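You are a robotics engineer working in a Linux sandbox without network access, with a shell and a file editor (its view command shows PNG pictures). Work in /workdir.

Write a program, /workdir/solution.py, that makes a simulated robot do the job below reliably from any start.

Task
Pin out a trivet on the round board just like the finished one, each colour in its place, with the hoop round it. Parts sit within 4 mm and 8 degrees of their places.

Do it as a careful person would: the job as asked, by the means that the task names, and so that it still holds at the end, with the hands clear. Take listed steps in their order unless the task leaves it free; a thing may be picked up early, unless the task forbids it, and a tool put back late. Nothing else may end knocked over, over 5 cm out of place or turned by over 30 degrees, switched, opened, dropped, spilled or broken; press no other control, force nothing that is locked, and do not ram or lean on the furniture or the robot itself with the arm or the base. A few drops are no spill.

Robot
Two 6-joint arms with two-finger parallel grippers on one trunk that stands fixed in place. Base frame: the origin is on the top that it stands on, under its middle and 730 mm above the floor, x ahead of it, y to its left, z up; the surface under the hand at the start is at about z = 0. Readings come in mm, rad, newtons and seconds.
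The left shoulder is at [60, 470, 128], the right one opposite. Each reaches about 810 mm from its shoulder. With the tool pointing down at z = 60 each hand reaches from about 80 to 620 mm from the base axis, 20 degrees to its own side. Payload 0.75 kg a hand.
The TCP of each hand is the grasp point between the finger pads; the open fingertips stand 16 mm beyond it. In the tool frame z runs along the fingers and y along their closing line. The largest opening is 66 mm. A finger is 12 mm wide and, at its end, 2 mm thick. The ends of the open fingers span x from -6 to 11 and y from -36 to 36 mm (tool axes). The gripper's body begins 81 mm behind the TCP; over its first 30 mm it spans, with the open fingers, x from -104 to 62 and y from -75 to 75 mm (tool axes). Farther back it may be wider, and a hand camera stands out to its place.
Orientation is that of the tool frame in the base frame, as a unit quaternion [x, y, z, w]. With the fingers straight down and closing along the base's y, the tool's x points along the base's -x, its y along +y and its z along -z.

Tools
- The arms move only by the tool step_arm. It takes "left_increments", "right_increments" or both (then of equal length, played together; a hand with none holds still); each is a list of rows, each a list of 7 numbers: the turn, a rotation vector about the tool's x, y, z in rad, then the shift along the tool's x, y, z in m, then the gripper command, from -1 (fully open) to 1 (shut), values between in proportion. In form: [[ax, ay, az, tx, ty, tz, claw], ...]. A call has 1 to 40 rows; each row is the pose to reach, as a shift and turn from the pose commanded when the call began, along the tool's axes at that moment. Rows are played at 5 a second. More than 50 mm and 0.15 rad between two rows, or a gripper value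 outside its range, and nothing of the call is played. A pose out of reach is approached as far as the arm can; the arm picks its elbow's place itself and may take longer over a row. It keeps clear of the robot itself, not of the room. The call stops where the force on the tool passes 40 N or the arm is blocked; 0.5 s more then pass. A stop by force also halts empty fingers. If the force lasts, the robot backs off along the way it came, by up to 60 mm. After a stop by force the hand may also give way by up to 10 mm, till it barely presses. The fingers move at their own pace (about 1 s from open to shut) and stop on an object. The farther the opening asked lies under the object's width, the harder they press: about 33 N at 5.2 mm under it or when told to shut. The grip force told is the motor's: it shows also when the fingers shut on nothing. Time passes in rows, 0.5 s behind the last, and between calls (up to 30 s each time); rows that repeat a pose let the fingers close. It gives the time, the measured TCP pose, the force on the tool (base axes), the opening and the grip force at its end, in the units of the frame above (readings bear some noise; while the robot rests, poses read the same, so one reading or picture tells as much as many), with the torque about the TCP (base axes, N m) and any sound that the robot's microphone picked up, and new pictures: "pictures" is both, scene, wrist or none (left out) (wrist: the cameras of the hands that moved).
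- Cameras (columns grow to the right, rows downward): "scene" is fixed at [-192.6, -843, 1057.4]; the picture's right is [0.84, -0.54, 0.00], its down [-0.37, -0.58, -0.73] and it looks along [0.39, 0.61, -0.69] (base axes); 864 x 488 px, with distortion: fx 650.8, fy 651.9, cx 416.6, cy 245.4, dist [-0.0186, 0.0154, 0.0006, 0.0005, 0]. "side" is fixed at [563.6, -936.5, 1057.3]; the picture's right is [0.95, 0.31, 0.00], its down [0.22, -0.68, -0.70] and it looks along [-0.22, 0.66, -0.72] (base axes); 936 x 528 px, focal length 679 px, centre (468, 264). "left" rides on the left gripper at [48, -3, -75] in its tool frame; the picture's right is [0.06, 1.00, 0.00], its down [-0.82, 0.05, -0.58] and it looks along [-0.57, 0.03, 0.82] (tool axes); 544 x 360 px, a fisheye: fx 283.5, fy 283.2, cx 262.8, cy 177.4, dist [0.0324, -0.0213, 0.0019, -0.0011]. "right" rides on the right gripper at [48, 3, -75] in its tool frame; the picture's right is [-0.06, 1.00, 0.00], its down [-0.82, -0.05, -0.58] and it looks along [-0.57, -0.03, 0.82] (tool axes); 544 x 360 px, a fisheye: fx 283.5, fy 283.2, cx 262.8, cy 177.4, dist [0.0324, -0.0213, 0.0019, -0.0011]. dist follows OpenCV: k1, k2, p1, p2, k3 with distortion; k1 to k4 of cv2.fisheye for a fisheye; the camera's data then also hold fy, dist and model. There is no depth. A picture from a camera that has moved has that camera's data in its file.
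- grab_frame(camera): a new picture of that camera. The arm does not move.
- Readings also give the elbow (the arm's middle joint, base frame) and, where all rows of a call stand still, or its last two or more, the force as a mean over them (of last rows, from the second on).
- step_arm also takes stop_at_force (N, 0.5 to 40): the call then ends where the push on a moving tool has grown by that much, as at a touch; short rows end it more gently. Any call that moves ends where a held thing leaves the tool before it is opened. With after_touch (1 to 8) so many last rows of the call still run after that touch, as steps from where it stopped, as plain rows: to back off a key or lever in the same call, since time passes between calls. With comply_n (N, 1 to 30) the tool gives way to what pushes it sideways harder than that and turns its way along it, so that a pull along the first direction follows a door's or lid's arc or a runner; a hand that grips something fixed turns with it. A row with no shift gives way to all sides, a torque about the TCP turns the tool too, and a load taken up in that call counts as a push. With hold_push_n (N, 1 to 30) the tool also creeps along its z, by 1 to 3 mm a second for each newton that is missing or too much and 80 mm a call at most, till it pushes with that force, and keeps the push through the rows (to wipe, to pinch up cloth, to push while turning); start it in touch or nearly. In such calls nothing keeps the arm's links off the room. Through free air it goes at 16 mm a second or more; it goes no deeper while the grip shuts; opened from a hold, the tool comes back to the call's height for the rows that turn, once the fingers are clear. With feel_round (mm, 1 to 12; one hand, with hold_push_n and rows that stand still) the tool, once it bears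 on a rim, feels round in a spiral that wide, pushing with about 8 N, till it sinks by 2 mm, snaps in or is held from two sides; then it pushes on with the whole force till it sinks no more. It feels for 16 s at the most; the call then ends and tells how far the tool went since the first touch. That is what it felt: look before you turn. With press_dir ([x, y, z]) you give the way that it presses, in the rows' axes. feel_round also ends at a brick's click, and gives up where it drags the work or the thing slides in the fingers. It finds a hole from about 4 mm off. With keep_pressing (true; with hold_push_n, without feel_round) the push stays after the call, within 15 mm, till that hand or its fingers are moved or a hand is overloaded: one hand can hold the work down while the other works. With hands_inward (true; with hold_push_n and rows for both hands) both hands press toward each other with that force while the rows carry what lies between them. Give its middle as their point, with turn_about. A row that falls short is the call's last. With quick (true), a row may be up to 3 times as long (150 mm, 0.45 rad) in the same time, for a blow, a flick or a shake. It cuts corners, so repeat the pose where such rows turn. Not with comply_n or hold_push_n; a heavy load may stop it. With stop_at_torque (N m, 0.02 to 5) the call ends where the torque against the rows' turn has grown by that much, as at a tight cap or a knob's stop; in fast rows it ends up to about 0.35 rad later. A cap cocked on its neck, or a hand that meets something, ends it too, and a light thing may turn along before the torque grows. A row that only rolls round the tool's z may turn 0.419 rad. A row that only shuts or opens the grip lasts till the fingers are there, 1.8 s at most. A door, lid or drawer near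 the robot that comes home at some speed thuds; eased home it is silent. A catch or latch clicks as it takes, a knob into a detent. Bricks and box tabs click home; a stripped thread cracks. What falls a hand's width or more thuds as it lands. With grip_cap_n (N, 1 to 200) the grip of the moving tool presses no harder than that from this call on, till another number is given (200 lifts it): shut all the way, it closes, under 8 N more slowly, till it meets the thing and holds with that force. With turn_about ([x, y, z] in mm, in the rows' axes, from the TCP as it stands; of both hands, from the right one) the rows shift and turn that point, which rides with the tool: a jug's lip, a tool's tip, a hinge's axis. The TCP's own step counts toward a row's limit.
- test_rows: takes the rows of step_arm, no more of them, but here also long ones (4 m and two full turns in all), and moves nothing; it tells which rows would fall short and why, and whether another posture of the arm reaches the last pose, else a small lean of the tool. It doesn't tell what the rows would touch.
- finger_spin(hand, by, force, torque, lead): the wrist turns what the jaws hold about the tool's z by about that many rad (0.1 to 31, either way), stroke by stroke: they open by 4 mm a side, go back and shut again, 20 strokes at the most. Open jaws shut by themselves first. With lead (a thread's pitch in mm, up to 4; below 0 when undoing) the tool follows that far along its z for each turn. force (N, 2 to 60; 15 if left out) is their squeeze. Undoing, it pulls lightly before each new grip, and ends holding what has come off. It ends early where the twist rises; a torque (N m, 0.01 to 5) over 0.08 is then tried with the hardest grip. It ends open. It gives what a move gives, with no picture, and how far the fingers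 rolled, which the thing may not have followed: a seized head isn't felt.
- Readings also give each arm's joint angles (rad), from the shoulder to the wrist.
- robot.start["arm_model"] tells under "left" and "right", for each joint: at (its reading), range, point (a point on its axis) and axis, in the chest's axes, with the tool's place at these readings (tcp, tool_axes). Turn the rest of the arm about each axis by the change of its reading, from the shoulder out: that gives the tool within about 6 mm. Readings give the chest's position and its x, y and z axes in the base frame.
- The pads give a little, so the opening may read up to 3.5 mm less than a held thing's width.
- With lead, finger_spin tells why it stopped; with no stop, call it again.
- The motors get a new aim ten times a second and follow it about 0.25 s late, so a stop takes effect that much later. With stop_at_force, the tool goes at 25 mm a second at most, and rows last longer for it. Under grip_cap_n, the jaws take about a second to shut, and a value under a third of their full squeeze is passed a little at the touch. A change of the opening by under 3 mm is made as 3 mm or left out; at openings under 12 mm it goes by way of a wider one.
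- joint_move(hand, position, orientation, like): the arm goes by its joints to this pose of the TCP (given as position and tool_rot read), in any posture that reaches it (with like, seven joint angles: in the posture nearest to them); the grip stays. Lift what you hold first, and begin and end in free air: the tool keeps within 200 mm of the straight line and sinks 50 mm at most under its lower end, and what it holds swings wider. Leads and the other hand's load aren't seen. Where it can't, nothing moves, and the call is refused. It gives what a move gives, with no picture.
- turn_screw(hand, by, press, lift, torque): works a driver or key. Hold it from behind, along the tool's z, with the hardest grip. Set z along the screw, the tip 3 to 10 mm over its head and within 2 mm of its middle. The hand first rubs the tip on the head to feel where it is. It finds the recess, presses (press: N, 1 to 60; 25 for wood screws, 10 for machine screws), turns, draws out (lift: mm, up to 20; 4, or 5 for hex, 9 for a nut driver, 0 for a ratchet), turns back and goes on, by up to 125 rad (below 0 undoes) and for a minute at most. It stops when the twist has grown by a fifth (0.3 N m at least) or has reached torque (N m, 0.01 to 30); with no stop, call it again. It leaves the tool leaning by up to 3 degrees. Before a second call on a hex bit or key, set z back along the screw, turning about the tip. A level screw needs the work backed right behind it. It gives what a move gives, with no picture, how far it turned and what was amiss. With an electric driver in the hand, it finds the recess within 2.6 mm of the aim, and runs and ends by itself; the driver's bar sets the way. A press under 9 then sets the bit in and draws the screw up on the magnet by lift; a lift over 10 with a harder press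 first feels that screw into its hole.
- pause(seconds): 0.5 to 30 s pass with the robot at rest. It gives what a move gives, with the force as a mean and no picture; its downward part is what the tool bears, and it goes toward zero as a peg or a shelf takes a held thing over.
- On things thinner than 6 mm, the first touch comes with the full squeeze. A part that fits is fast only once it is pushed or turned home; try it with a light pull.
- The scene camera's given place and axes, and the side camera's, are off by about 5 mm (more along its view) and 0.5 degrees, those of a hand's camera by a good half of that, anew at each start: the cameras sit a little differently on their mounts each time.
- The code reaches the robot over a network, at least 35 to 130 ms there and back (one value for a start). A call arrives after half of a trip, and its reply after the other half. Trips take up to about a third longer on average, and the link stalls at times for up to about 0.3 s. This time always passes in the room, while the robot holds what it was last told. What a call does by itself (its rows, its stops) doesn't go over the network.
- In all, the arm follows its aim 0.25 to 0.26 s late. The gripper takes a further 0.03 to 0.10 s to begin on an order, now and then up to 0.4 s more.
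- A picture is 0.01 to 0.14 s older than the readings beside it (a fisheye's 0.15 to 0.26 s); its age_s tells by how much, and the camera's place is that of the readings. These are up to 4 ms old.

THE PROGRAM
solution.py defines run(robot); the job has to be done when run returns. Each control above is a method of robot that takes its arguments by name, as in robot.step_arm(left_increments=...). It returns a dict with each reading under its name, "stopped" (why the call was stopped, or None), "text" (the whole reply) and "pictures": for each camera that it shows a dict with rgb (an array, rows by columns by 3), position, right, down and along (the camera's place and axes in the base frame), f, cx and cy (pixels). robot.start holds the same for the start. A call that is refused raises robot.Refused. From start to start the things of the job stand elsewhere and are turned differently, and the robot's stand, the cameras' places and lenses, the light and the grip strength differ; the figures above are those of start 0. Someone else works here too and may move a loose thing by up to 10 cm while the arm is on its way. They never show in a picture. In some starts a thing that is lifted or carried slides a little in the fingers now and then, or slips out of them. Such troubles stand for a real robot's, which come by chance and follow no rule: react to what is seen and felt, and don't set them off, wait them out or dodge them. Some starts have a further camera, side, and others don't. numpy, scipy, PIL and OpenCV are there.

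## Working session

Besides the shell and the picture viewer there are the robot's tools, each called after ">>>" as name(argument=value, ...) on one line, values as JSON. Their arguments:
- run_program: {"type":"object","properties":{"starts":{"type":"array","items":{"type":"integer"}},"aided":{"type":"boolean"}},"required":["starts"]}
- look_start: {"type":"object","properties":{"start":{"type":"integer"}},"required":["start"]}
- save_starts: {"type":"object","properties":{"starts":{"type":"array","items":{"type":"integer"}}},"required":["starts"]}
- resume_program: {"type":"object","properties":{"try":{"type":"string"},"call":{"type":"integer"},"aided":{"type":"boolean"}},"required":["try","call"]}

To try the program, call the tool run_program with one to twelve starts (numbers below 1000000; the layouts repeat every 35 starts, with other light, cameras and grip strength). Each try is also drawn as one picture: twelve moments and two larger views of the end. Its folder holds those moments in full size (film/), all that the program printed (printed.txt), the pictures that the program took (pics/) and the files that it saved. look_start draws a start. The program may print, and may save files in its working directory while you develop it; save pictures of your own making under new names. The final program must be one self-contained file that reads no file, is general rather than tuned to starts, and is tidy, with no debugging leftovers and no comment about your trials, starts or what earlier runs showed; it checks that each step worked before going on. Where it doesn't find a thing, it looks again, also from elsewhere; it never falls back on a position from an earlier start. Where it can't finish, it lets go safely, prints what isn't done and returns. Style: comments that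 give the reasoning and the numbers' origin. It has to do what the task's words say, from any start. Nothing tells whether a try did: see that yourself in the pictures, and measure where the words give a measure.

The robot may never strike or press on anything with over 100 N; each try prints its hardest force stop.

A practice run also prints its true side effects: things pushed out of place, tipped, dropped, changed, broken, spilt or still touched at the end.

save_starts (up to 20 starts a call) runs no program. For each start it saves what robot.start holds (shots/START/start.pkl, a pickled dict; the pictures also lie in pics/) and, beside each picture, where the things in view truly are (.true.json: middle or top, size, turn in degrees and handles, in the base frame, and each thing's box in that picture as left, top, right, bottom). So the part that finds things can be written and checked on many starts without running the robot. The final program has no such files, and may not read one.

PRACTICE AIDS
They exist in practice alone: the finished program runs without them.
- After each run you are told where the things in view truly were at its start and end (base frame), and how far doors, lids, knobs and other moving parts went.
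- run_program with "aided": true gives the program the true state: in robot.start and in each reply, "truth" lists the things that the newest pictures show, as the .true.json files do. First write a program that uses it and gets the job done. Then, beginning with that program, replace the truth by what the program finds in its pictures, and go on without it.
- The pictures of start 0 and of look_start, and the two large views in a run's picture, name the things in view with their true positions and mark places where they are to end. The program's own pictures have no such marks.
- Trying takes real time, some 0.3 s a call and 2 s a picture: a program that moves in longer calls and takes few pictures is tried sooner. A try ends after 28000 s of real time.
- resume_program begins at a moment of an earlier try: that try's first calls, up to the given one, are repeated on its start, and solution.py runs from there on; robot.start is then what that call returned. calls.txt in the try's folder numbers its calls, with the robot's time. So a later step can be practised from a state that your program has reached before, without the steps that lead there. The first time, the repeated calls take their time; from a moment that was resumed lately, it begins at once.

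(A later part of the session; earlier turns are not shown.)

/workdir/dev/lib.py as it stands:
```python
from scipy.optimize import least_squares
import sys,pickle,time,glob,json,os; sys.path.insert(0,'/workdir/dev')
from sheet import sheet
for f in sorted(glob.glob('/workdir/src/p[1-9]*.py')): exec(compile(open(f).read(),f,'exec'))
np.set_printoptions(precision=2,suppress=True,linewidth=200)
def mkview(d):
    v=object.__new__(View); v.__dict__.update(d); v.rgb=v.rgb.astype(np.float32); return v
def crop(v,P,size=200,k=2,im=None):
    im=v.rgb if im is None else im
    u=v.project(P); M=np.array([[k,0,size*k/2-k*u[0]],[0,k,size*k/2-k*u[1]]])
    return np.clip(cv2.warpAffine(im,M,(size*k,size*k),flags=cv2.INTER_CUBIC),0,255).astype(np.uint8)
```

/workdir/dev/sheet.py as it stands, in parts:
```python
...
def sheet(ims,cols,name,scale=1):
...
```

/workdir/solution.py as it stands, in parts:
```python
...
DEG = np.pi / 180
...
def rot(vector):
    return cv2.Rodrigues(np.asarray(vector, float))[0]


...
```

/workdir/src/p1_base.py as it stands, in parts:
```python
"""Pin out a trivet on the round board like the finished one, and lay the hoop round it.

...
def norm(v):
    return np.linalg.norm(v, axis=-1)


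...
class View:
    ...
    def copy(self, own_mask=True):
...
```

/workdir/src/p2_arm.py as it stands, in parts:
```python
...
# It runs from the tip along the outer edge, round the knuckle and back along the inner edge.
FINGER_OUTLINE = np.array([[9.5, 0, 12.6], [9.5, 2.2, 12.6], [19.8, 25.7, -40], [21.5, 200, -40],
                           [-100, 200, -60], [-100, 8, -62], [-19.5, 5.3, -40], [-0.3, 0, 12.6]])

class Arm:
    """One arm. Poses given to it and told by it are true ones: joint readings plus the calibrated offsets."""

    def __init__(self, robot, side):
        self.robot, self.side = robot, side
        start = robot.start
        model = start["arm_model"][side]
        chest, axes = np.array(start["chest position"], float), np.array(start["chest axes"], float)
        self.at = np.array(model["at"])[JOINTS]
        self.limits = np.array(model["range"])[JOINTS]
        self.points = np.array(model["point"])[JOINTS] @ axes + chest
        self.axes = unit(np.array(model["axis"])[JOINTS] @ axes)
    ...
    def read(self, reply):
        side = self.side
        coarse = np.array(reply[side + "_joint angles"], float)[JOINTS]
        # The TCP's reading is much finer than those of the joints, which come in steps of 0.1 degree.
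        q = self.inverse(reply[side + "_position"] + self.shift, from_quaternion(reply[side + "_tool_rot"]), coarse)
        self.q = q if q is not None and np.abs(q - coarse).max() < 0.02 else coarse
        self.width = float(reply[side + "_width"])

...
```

```bash
cd /workdir; python - <<'E'
s=open('src/p2_arm.py').read()
a=s.index("FINGER_OUTLINE = "); b=s.index("\n\n\nclass Arm")
s=s[:a]+'''FINGER_OUTLINE = np.array([[8.2, 0, 16], [8.2, 2.2, 16], [18.5, 25.7, -36.5], [21.5, 200, -36.5],
                           [-100, 200, -56], [-100, 8, -58], [-20.8, 5.3, -36.5], [-1.6, 0, 16]])'''+s[b:]
open('src/p2_arm.py','w').write(s)
E
python dev/recal.py >/dev/null; cat dev/sheet.py; python - <<'E'
exec(open('dev/lib.py').read())
O=pickle.load(open('dev/O.pkl','rb'))
ims=[]
for k in('start109','start17'):
  seen=set()
  for v in O[k]['V']:
    w=round(v['view']['width']/10)
    if w in seen or v['tag'] not in('held','rest'): continue
    seen.add(w); c=mkview(v['view']); im=np.clip(c.rgb*1.5,0,255).astype(np.uint8).copy()
    cs,_=cv2.findContours(c.hidden,cv2.RETR_LIST,cv2.CHAIN_APPROX_NONE); cv2.drawContours(im,cs,-1,(255,0,255),1); ims.append(im)
cv2.imwrite('dev/a.png',np.vstack([np.hstack(ims[:3]),np.hstack(ims[3:6])])[...,::-1])
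E
```

```text
import pickle,cv2,numpy as np,sys
def sheet(ims,cols,name,scale=1):
    h=max(i.shape[0] for i in ims); w=max(i.shape[1] for i in ims)
    rows=(len(ims)+cols-1)//cols
    S=np.zeros((rows*h,cols*w,3),np.uint8)
    for k,i in enumerate(ims):
        S[k//cols*h:k//cols*h+i.shape[0],k%cols*w:k%cols*w+i.shape[1]]=i
    if scale!=1: S=cv2.resize(S,None,fx=scale,fy=scale,interpolation=cv2.INTER_CUBIC if scale>1 else cv2.INTER_AREA)
    cv2.imwrite(name,S[:,:,::-1])
```

View /workdir/dev/a.png

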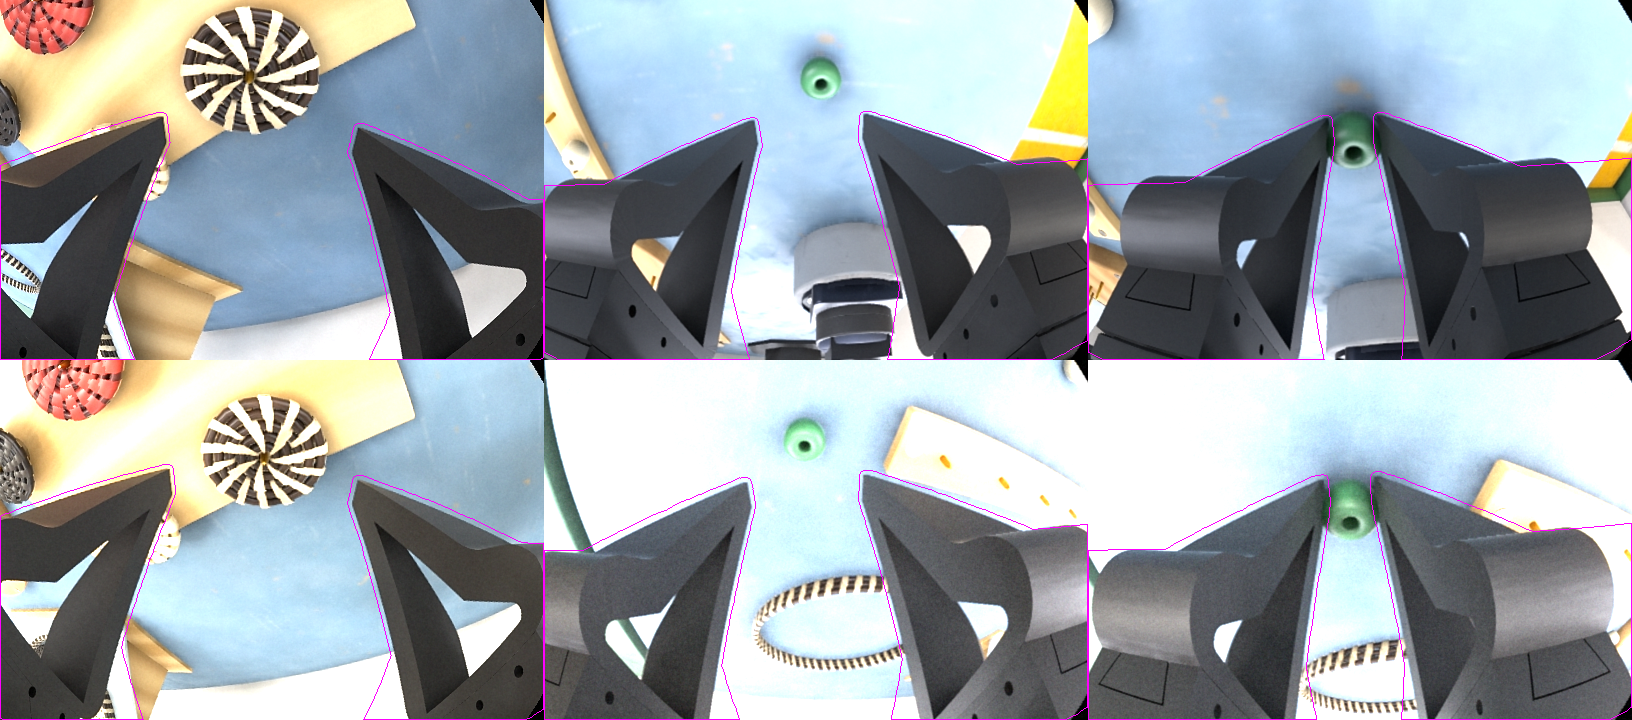

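```bash
cd /workdir; python - <<'E'
s=open('src/p2_arm.py').read()
s=s.replace("[18.5, 25.7, -36.5], [21.5, 200, -36.5],\n                           [-100","[17.2, 22.7, -30], [22, 29, -36.5], [27, 200, -36.5],\n                           [-100")
open('src/p2_arm.py','w').write(s)
E
python dev/recal.py >/dev/null; python - <<'E'
exec(open('dev/lib.py').read())
O=pickle.load(open('dev/O.pkl','rb'))
ims=[v['view']['rgb'] for v in O['start17']['V'] if v['tag'] in('survey','stand')]
print(len(ims)); sheet(ims[:20],4,'dev/a.png',.9)
E
```

```text
20
```

View /workdir/dev/a.png

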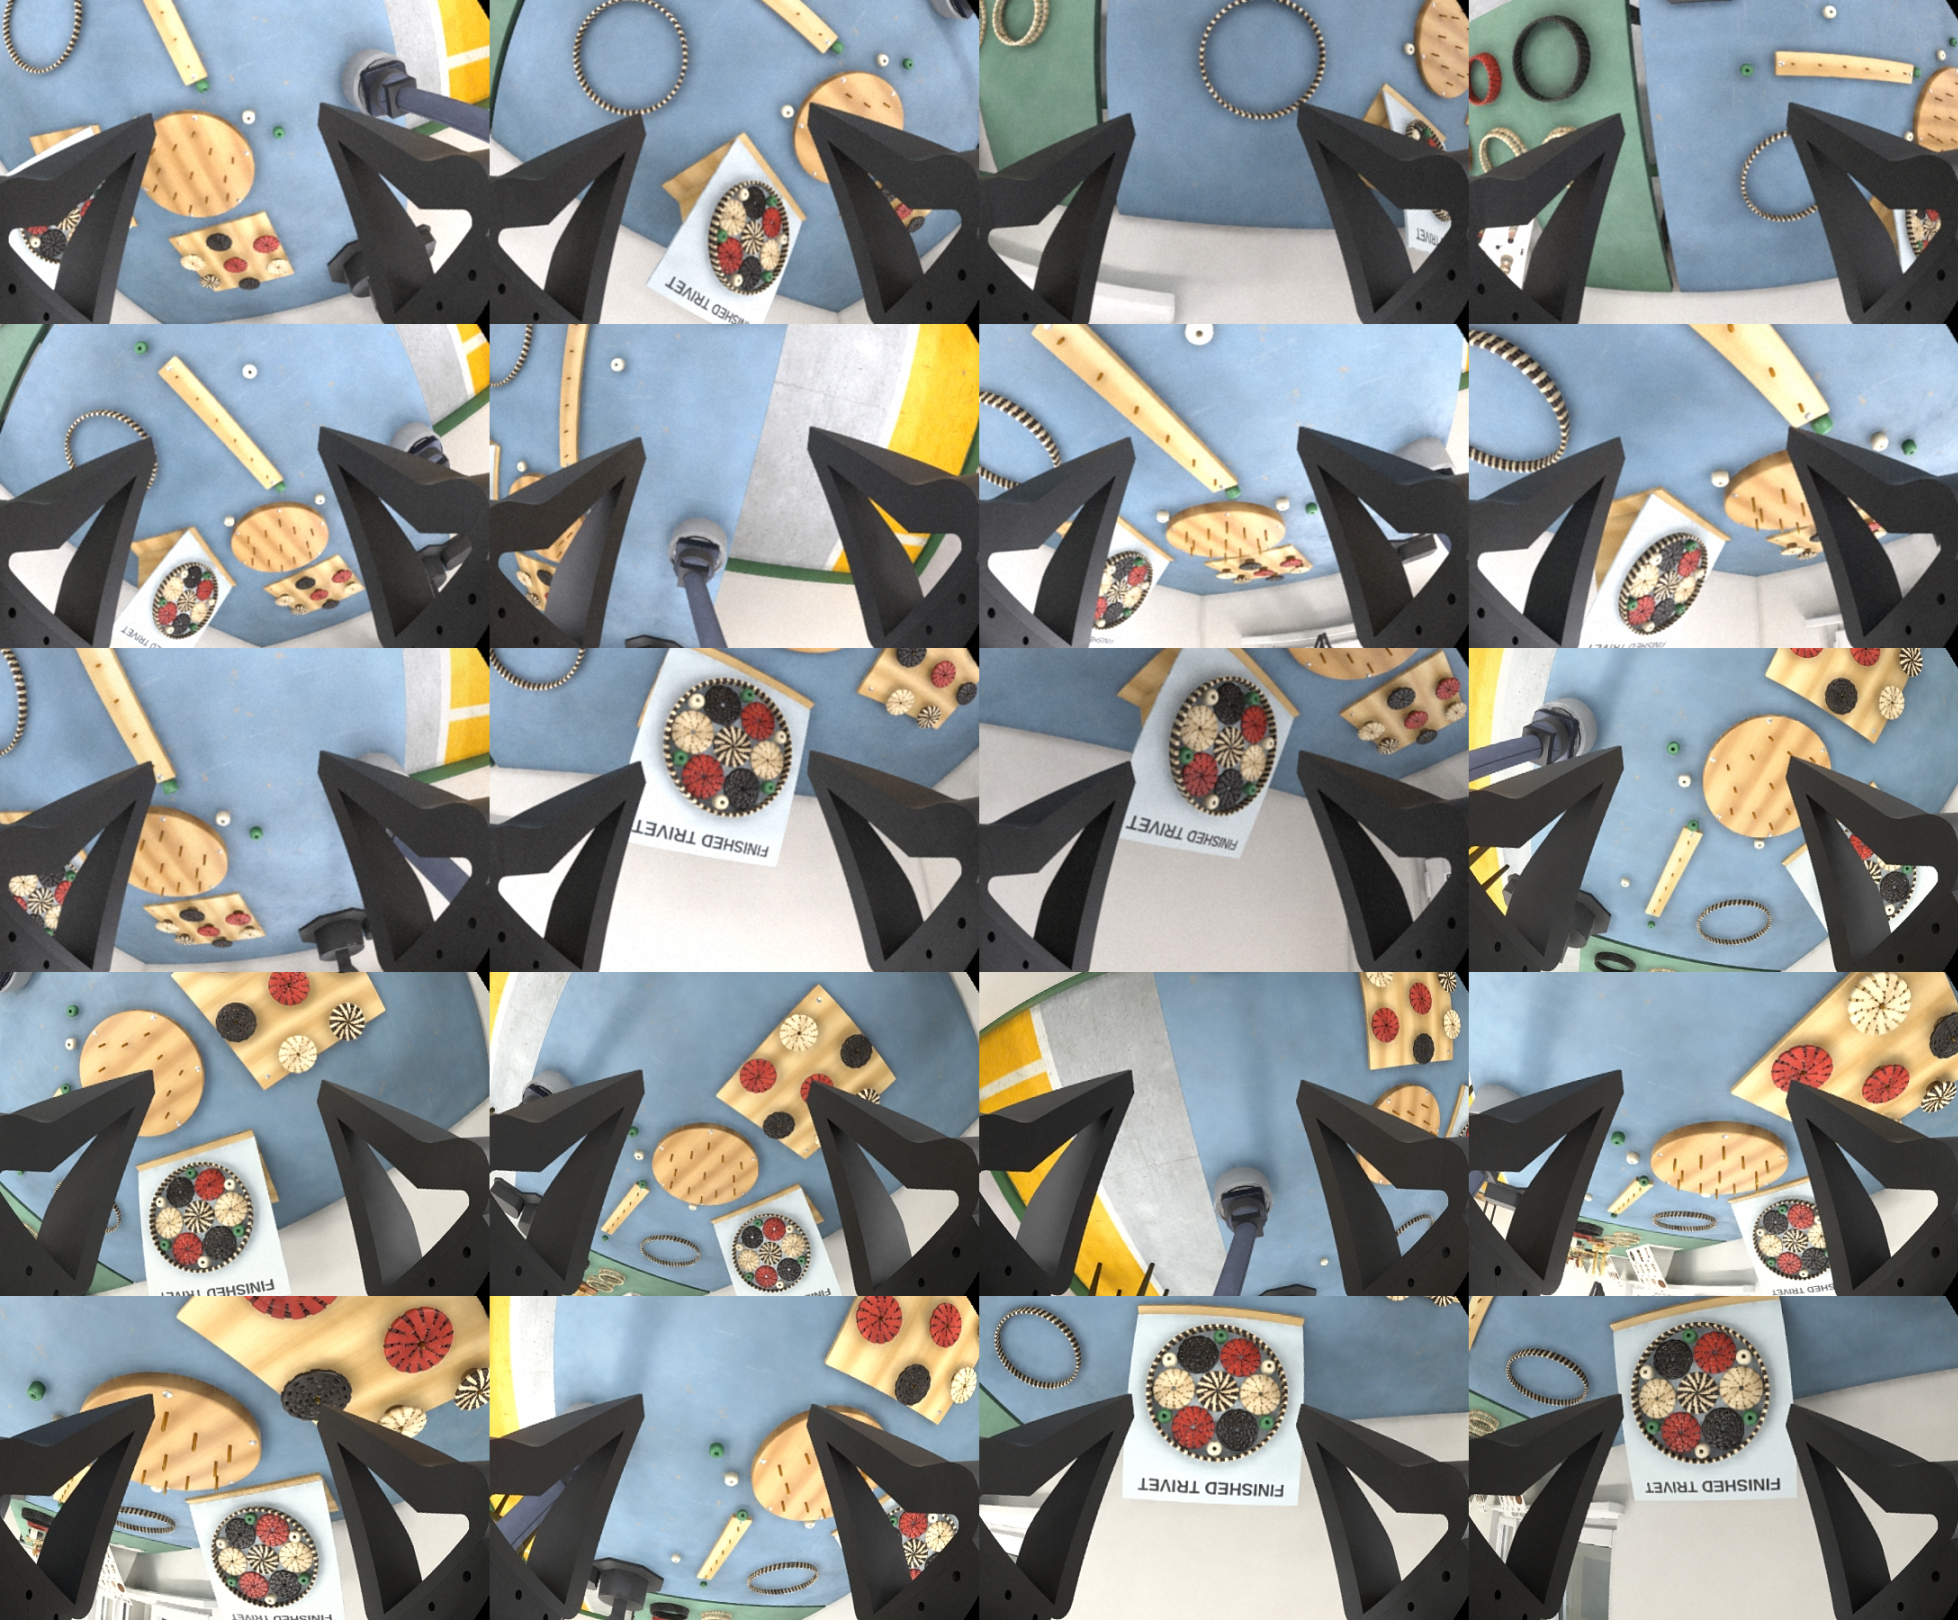

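```bash
cd /workdir; ls shots/0 shots/0/pics; python - <<'E'
exec(open('dev/lib.py').read())
d=json.load(open(glob.glob('shots/0/pics/*scene*.true.json')[0])); print(json.dumps(d)[:1500])
ims=[]
for s in range(35):
    T=[]
    for f in glob.glob(f'shots/{s}/pics/*.true.json'):
        d=json.load(open(f)); d=d if isinstance(d,list) else d['things']
        for x in d:
            if not any(y['name']==x['name'] and y['centre']==x['centre'] for y in T): T.append(x)
    im=np.full((300,330,3),255,np.uint8); k=.33
    px=lambda p:(int(165-p[1]*k),int(265-p[0]*k))
    for c,r in(((0,0),50),((60,470),100),((60,-470),100)): cv2.circle(im,px(c),int(r*k),(150,150,150),-1)
    for x in T:
        c=x['centre']; n=x['name']
        if 'finished' in n:
            P=np.array([[1,1,0],[1,-1,0],[-1,-1,0],[-1,1,0]])*[x['size'][0]/2,x['size'][1]/2,0]@rot([0,0,x['yaw']*DEG]).T+c
            cv2.polylines(im,[np.array([px(p) for p in P])],True,(0,0,255),1)
        else:
            col=(0,160,0) if 'green' in n else (255,0,0) if 'bead' in n else (0,0,0)
            cv2.circle(im,px(c),max(2,int(x['size'][0]/2*k)),col,-1 if 'bead' in n else 1)
            if 'bead' in n and (c[2]>8.6 or x['tilt']>3): cv2.circle(im,px(c),8,(255,0,255),1); print(s,n,c,x['tilt'])
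    cv2.putText(im,f"{s} {sum('bead' in x['name'] for x in T)}",(3,14),0,.5,(0,0,0)); cv2.rectangle(im,(0,0),(329,299),(0,0,0)); ims.append(im)
sheet(ims,6,'dev/a.png')
E
```

```text
shots/0:
pics
start.pkl

shots/0/pics:
000_left.json
000_left.png
000_left.true.json
000_right.json
000_right.png
000_right.true.json
000_scene.json
000_scene.png
000_scene.true.json
000_side.json
000_side.png
000_side.true.json
{"time_s": 0.0, "things": [{"name": "striped rosette", "centre": [398.0, 344.0, 25.0], "size": [55.0, 55.0, 6.0], "yaw": 90.0, "tilt": 0, "foot_top_z": [22.0, 28.0], "box": [350, 176, 362, 189]}, {"name": "cream rosette", "centre": [222.0, 344.0, 25.0], "size": [55.0, 55.0, 6.0], "yaw": 90.0, "tilt": 0, "foot_top_z": [22.0, 28.0], "box": [287, 199, 309, 214]}, {"name": "red rosette", "centre": [222.0, 256.0, 25.0], "size": [55.0, 55.0, 6.0], "yaw": 90.0, "tilt": 0, "foot_top_z": [22.0, 28.0], "box": [302, 218, 326, 235]}, {"name": "black rosette", "centre": [310.0, 388.0, 25.0], "size": [55.0, 55.0, 6.0], "yaw": 90.0, "tilt": 0, "foot_top_z": [22.0, 28.0], "box": [312, 178, 333, 192]}, {"name": "cream rosette", "centre": [398.0, 256.0, 25.0], "size": [55.0, 55.0, 6.0], "yaw": 99.0, "tilt": 0, "foot_top_z": [22.0, 28.0], "box": [367, 196, 376, 209]}, {"name": "red rosette", "centre": [310.0, 300.0, 25.0], "size": [55.0, 55.0, 6.0], "yaw": 90.0, "tilt": 0, "foot_top_z": [22.0, 28.0], "box": [327, 196, 350, 211]}, {"name": "black rosette", "centre": [310.0, 212.0, 25.0], "size": [55.0, 55.0, 6.0], "yaw": 90.0, "tilt": 0, "foot_top_z": [22.0, 28.0], "box": [343, 215, 367, 232]}, {"name": "green bead", "centre": [132.0, -230.0, 8.0], "size": [18.0, 19.0, 15.0], "yaw": -6.0, "tilt": 0, "foot_top_z": [0.0, 15.0], "box": [380, 391, 390, 402]}, {"name": "cream bead", "centre":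 [144.0, -56.0, 8.0], "size": [18.0, 19.0, 15.0], "yaw": -158.0, "tilt": 0, "foot_top_z": [0.0, 15.0], "box": 
4 cream bead [195.0, -135.0, 18.0] 0
6 green bead [189.0, -257.0, 18.0] 0
10 green bead [194.0, -123.0, 18.0] 0
12 green bead [218.0, -126.0, 18.0] 0
17 green bead [250.0, -85.0, 10.0] 52
20 cream bead [208.0, -308.0, 18.0] 0
21 cream bead [205.0, -153.0, 18.0] 0
23 cream bead [179.0, -371.0, 10.0] 52
33 green bead [258.0, -177.0, 18.0] 0
```

View /workdir/dev/a.png

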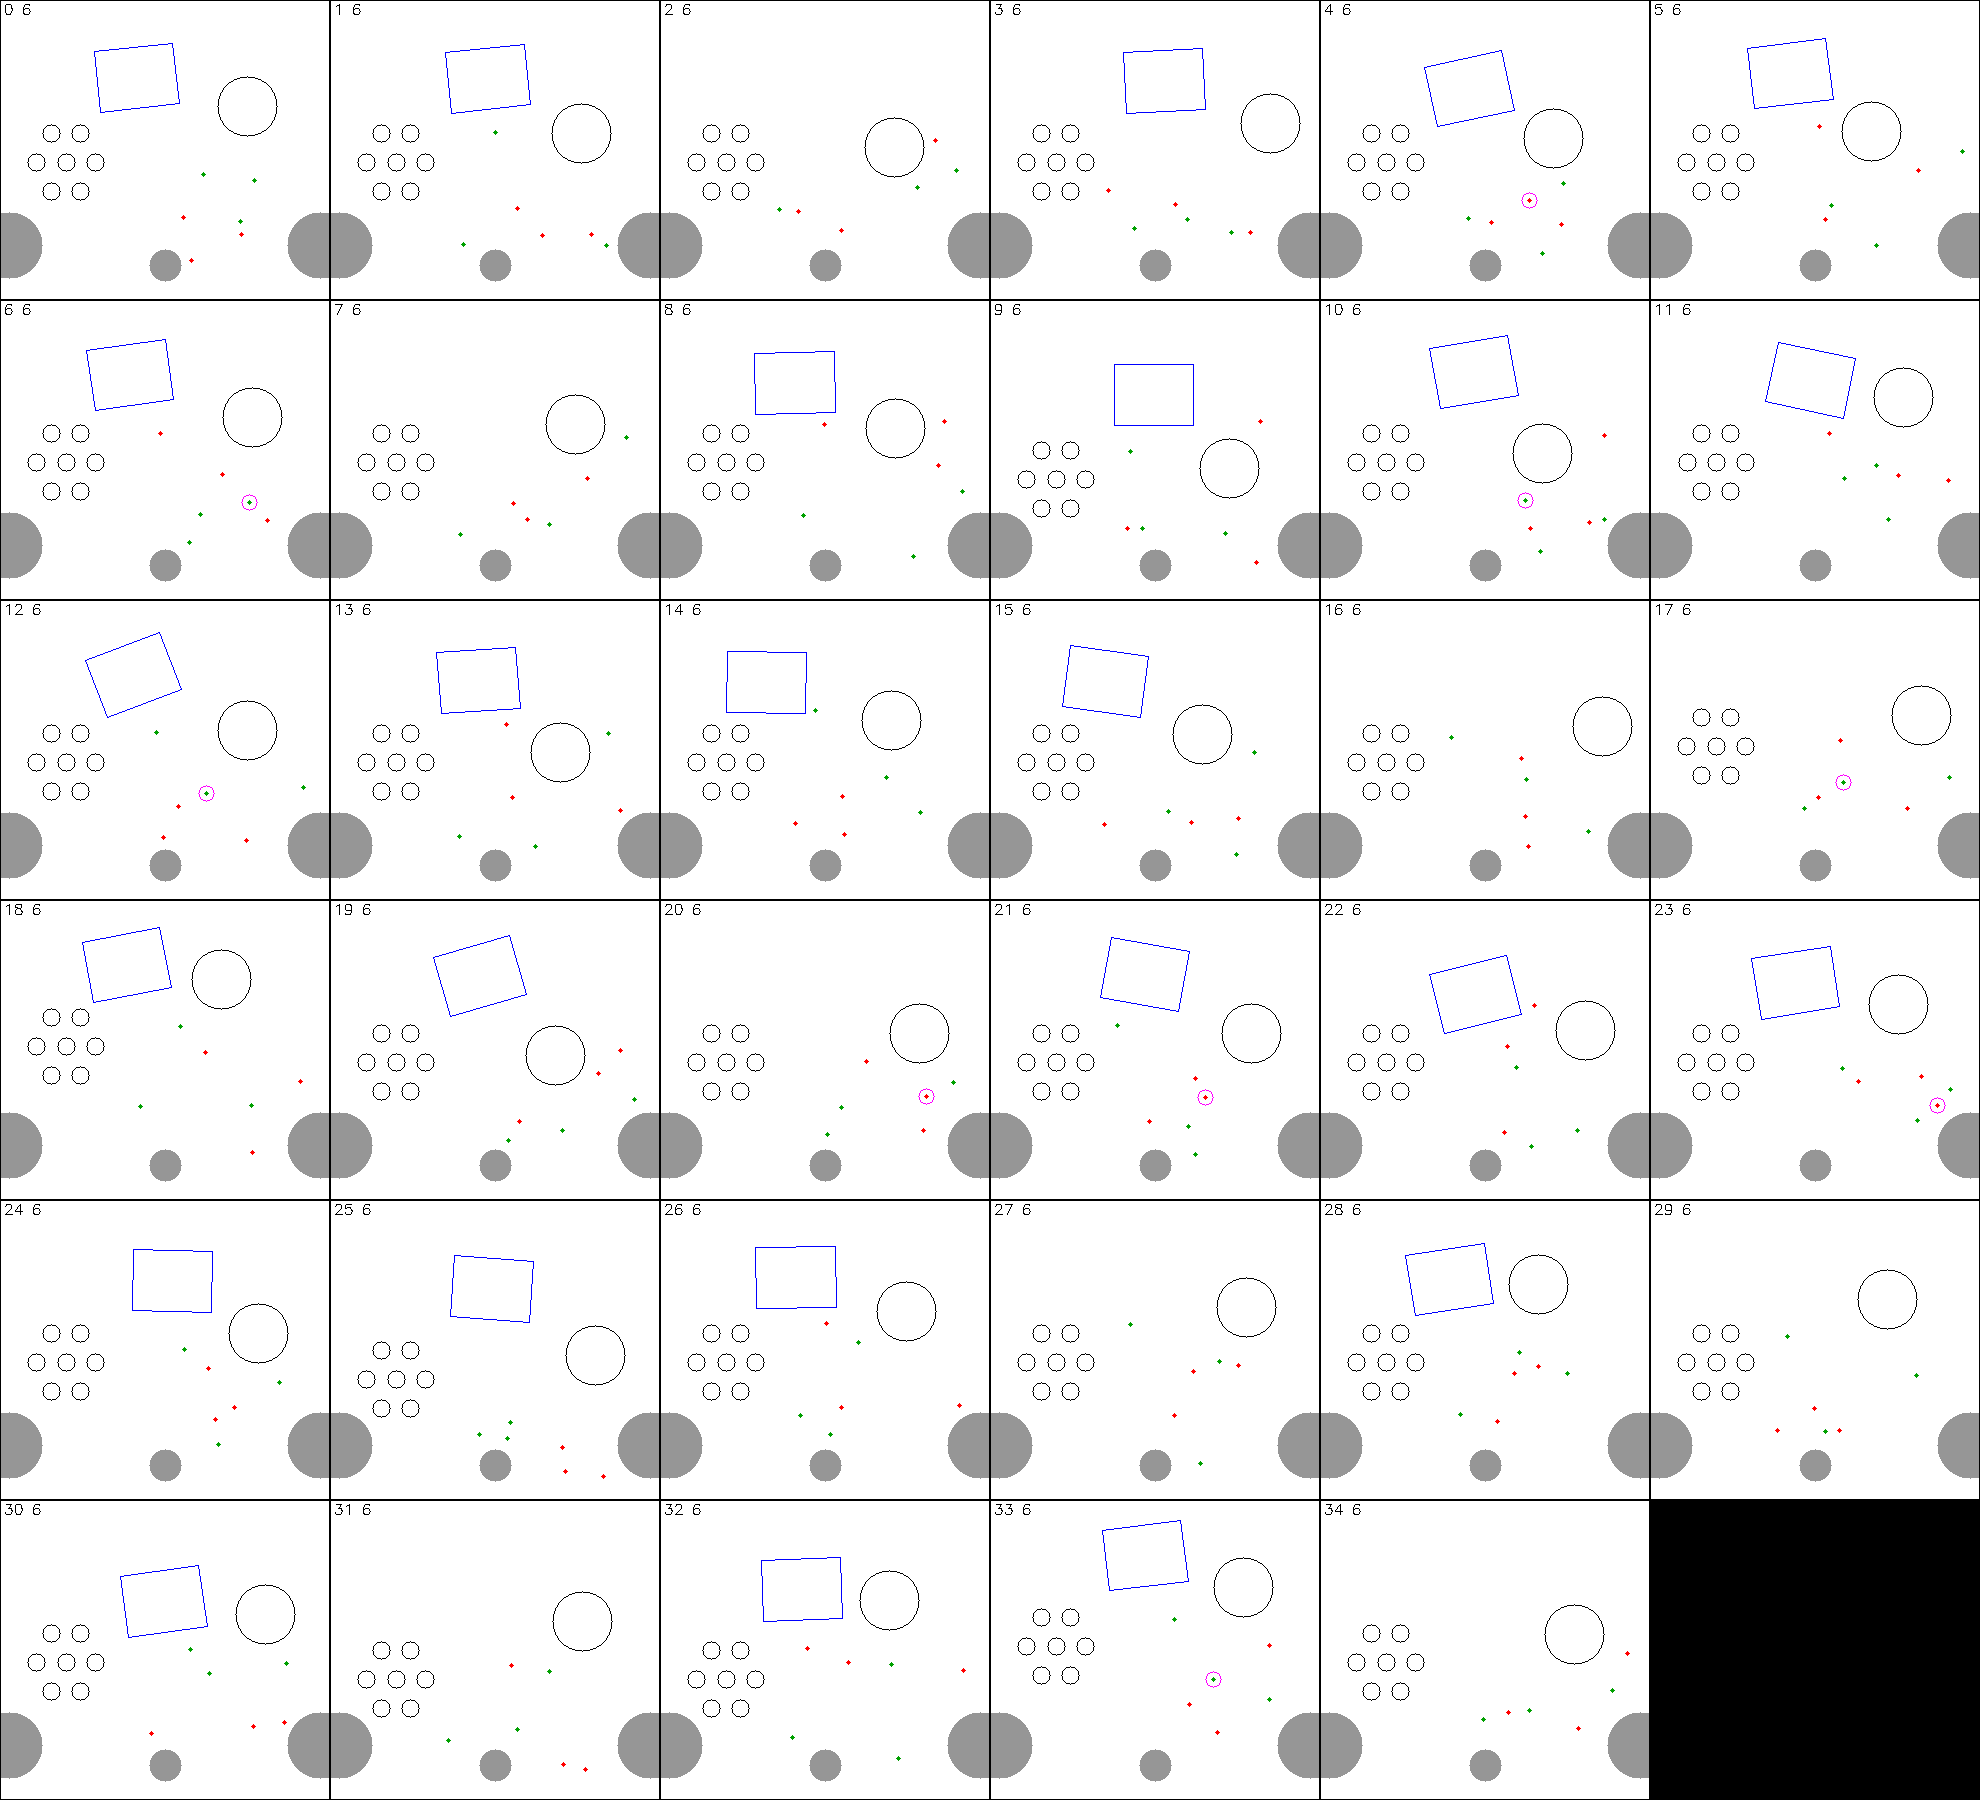

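```bash
cd /workdir; python - <<'E'
exec(open('dev/lib.py').read())
O=pickle.load(open('dev/O.pkl','rb'))
ims=[]
for k,o in O.items():
  for v in o['V']:
    x=v.get('truth')
    if v['tag'] in('rest','held') and x and 'bead' in x['name']:
        c=mkview(v['view']); d=norm(c.p-x['centre'])
        if d<150: ims.append(crop(c,np.array(x['centre'],float),int(100),2))
print(len(ims)); sheet(ims[:70],10,'dev/a.png')
E
```

```text
53
```

View /workdir/dev/a.png

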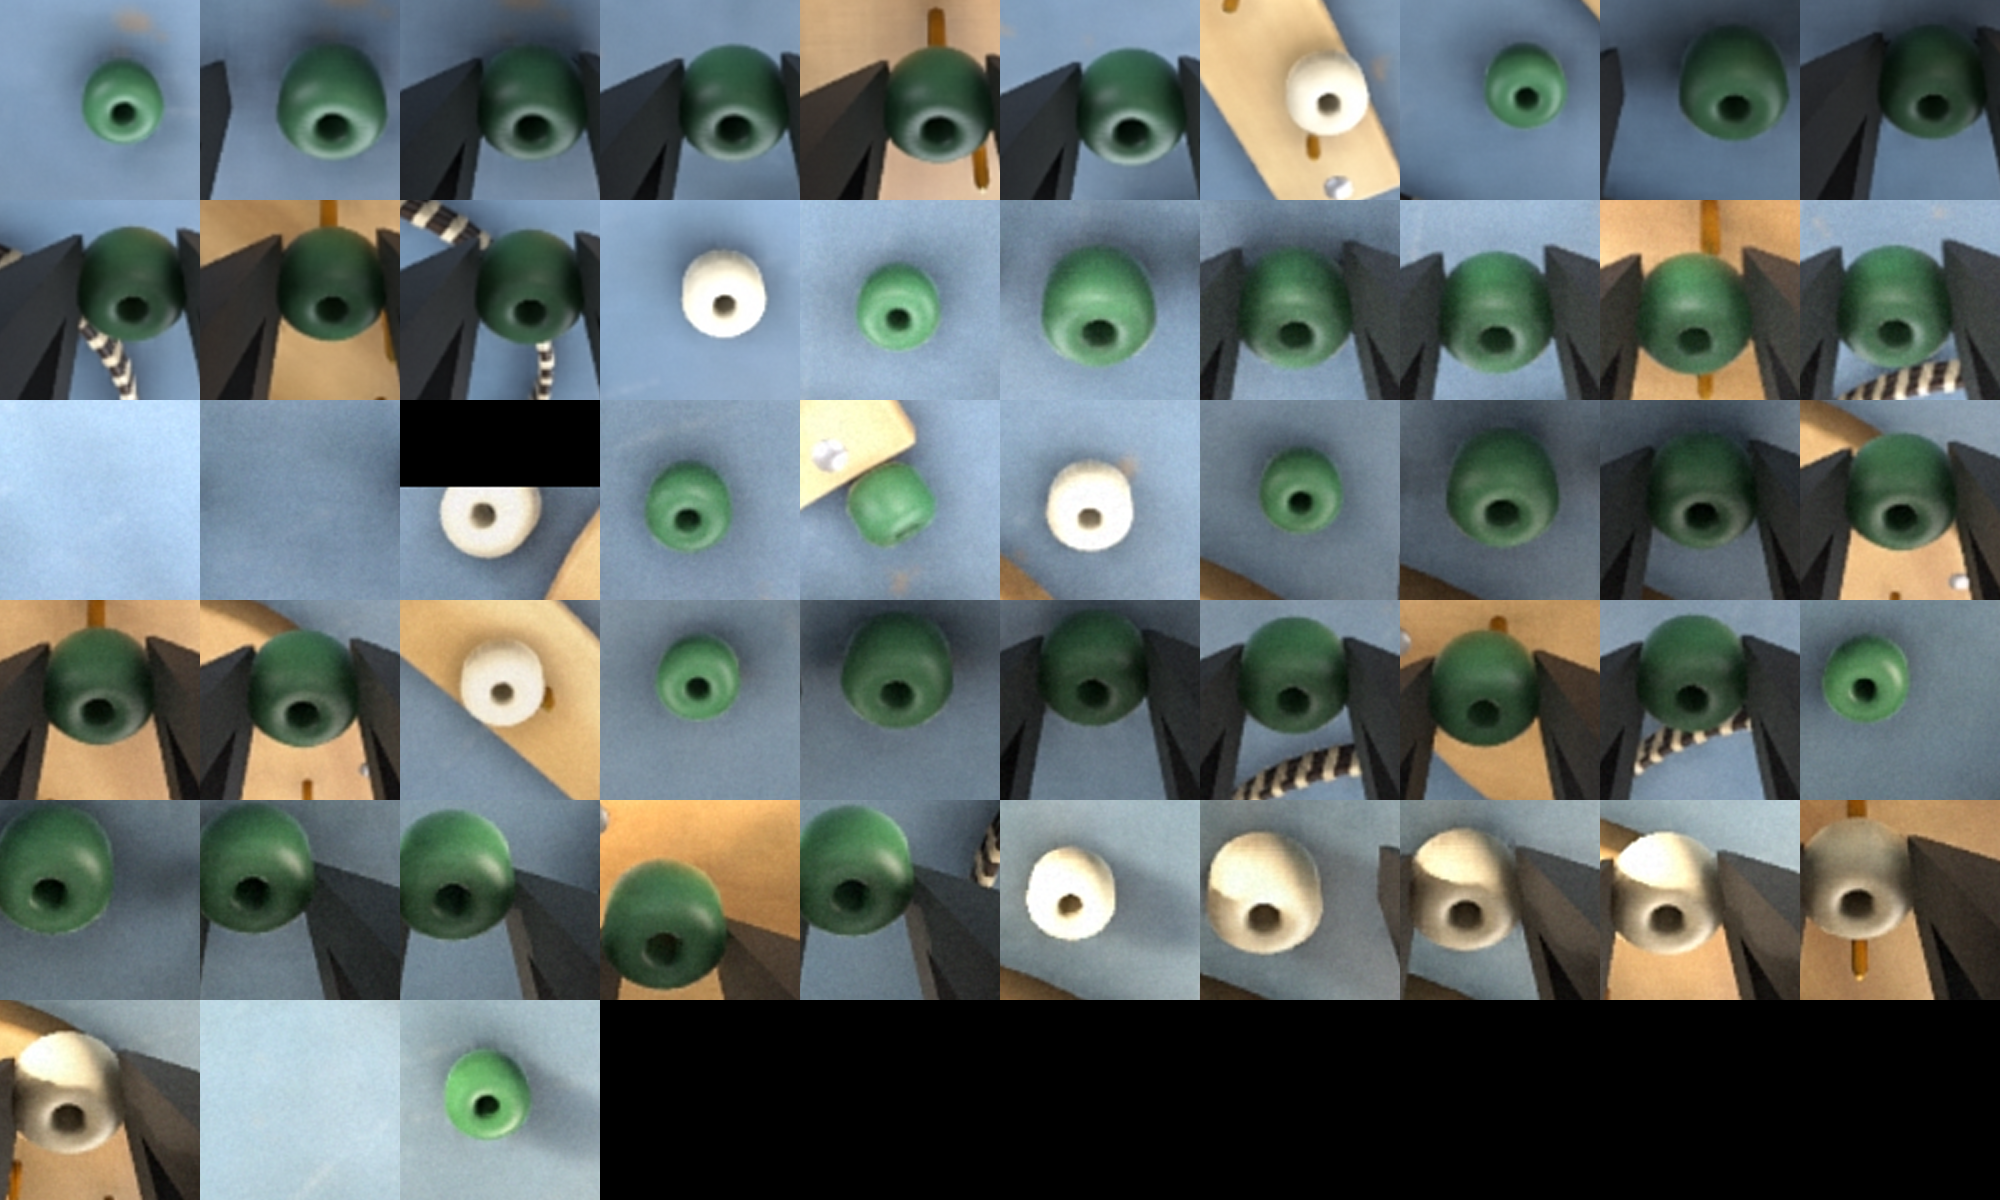

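```bash
cd /workdir; python - <<'E'
exec(open('dev/lib.py').read())
O=pickle.load(open('dev/O.pkl','rb'))
ims=[]
for k,o in O.items():
  for v in o['V']:
    x=v.get('truth')
    if v['tag'] in('rest',) and x and 'rosette' in x['name']:
        c=mkview(v['view']); ims.append(crop(c,np.array(x['centre'],float),int(160),2))
ims=ims[:12]
log,notes=pickle.load(open('runs/007_start0/log.pkl','rb'))
for i,tag,kw in notes:
    if tag in('held','placed') and 'rosette' in kw['name'] and kw['truth']:
        c=mkview(kw['view']); ims.append(cv2.resize(crop(c,np.array(kw['truth']['centre'],float),int(240),2),(320,320),interpolation=cv2.INTER_AREA))
print(len(ims)); sheet(ims[:12]+ims[12:][::2][:18],6,'dev/a.png')
ims=[v['view']['rgb'] for k,o in O.items() for v in o['V'] if v['tag']=='rest' and 'hoop' in v['truth']['name']]
sheet(ims[:6],3,'dev/b.png')
E
```

```text
40
```

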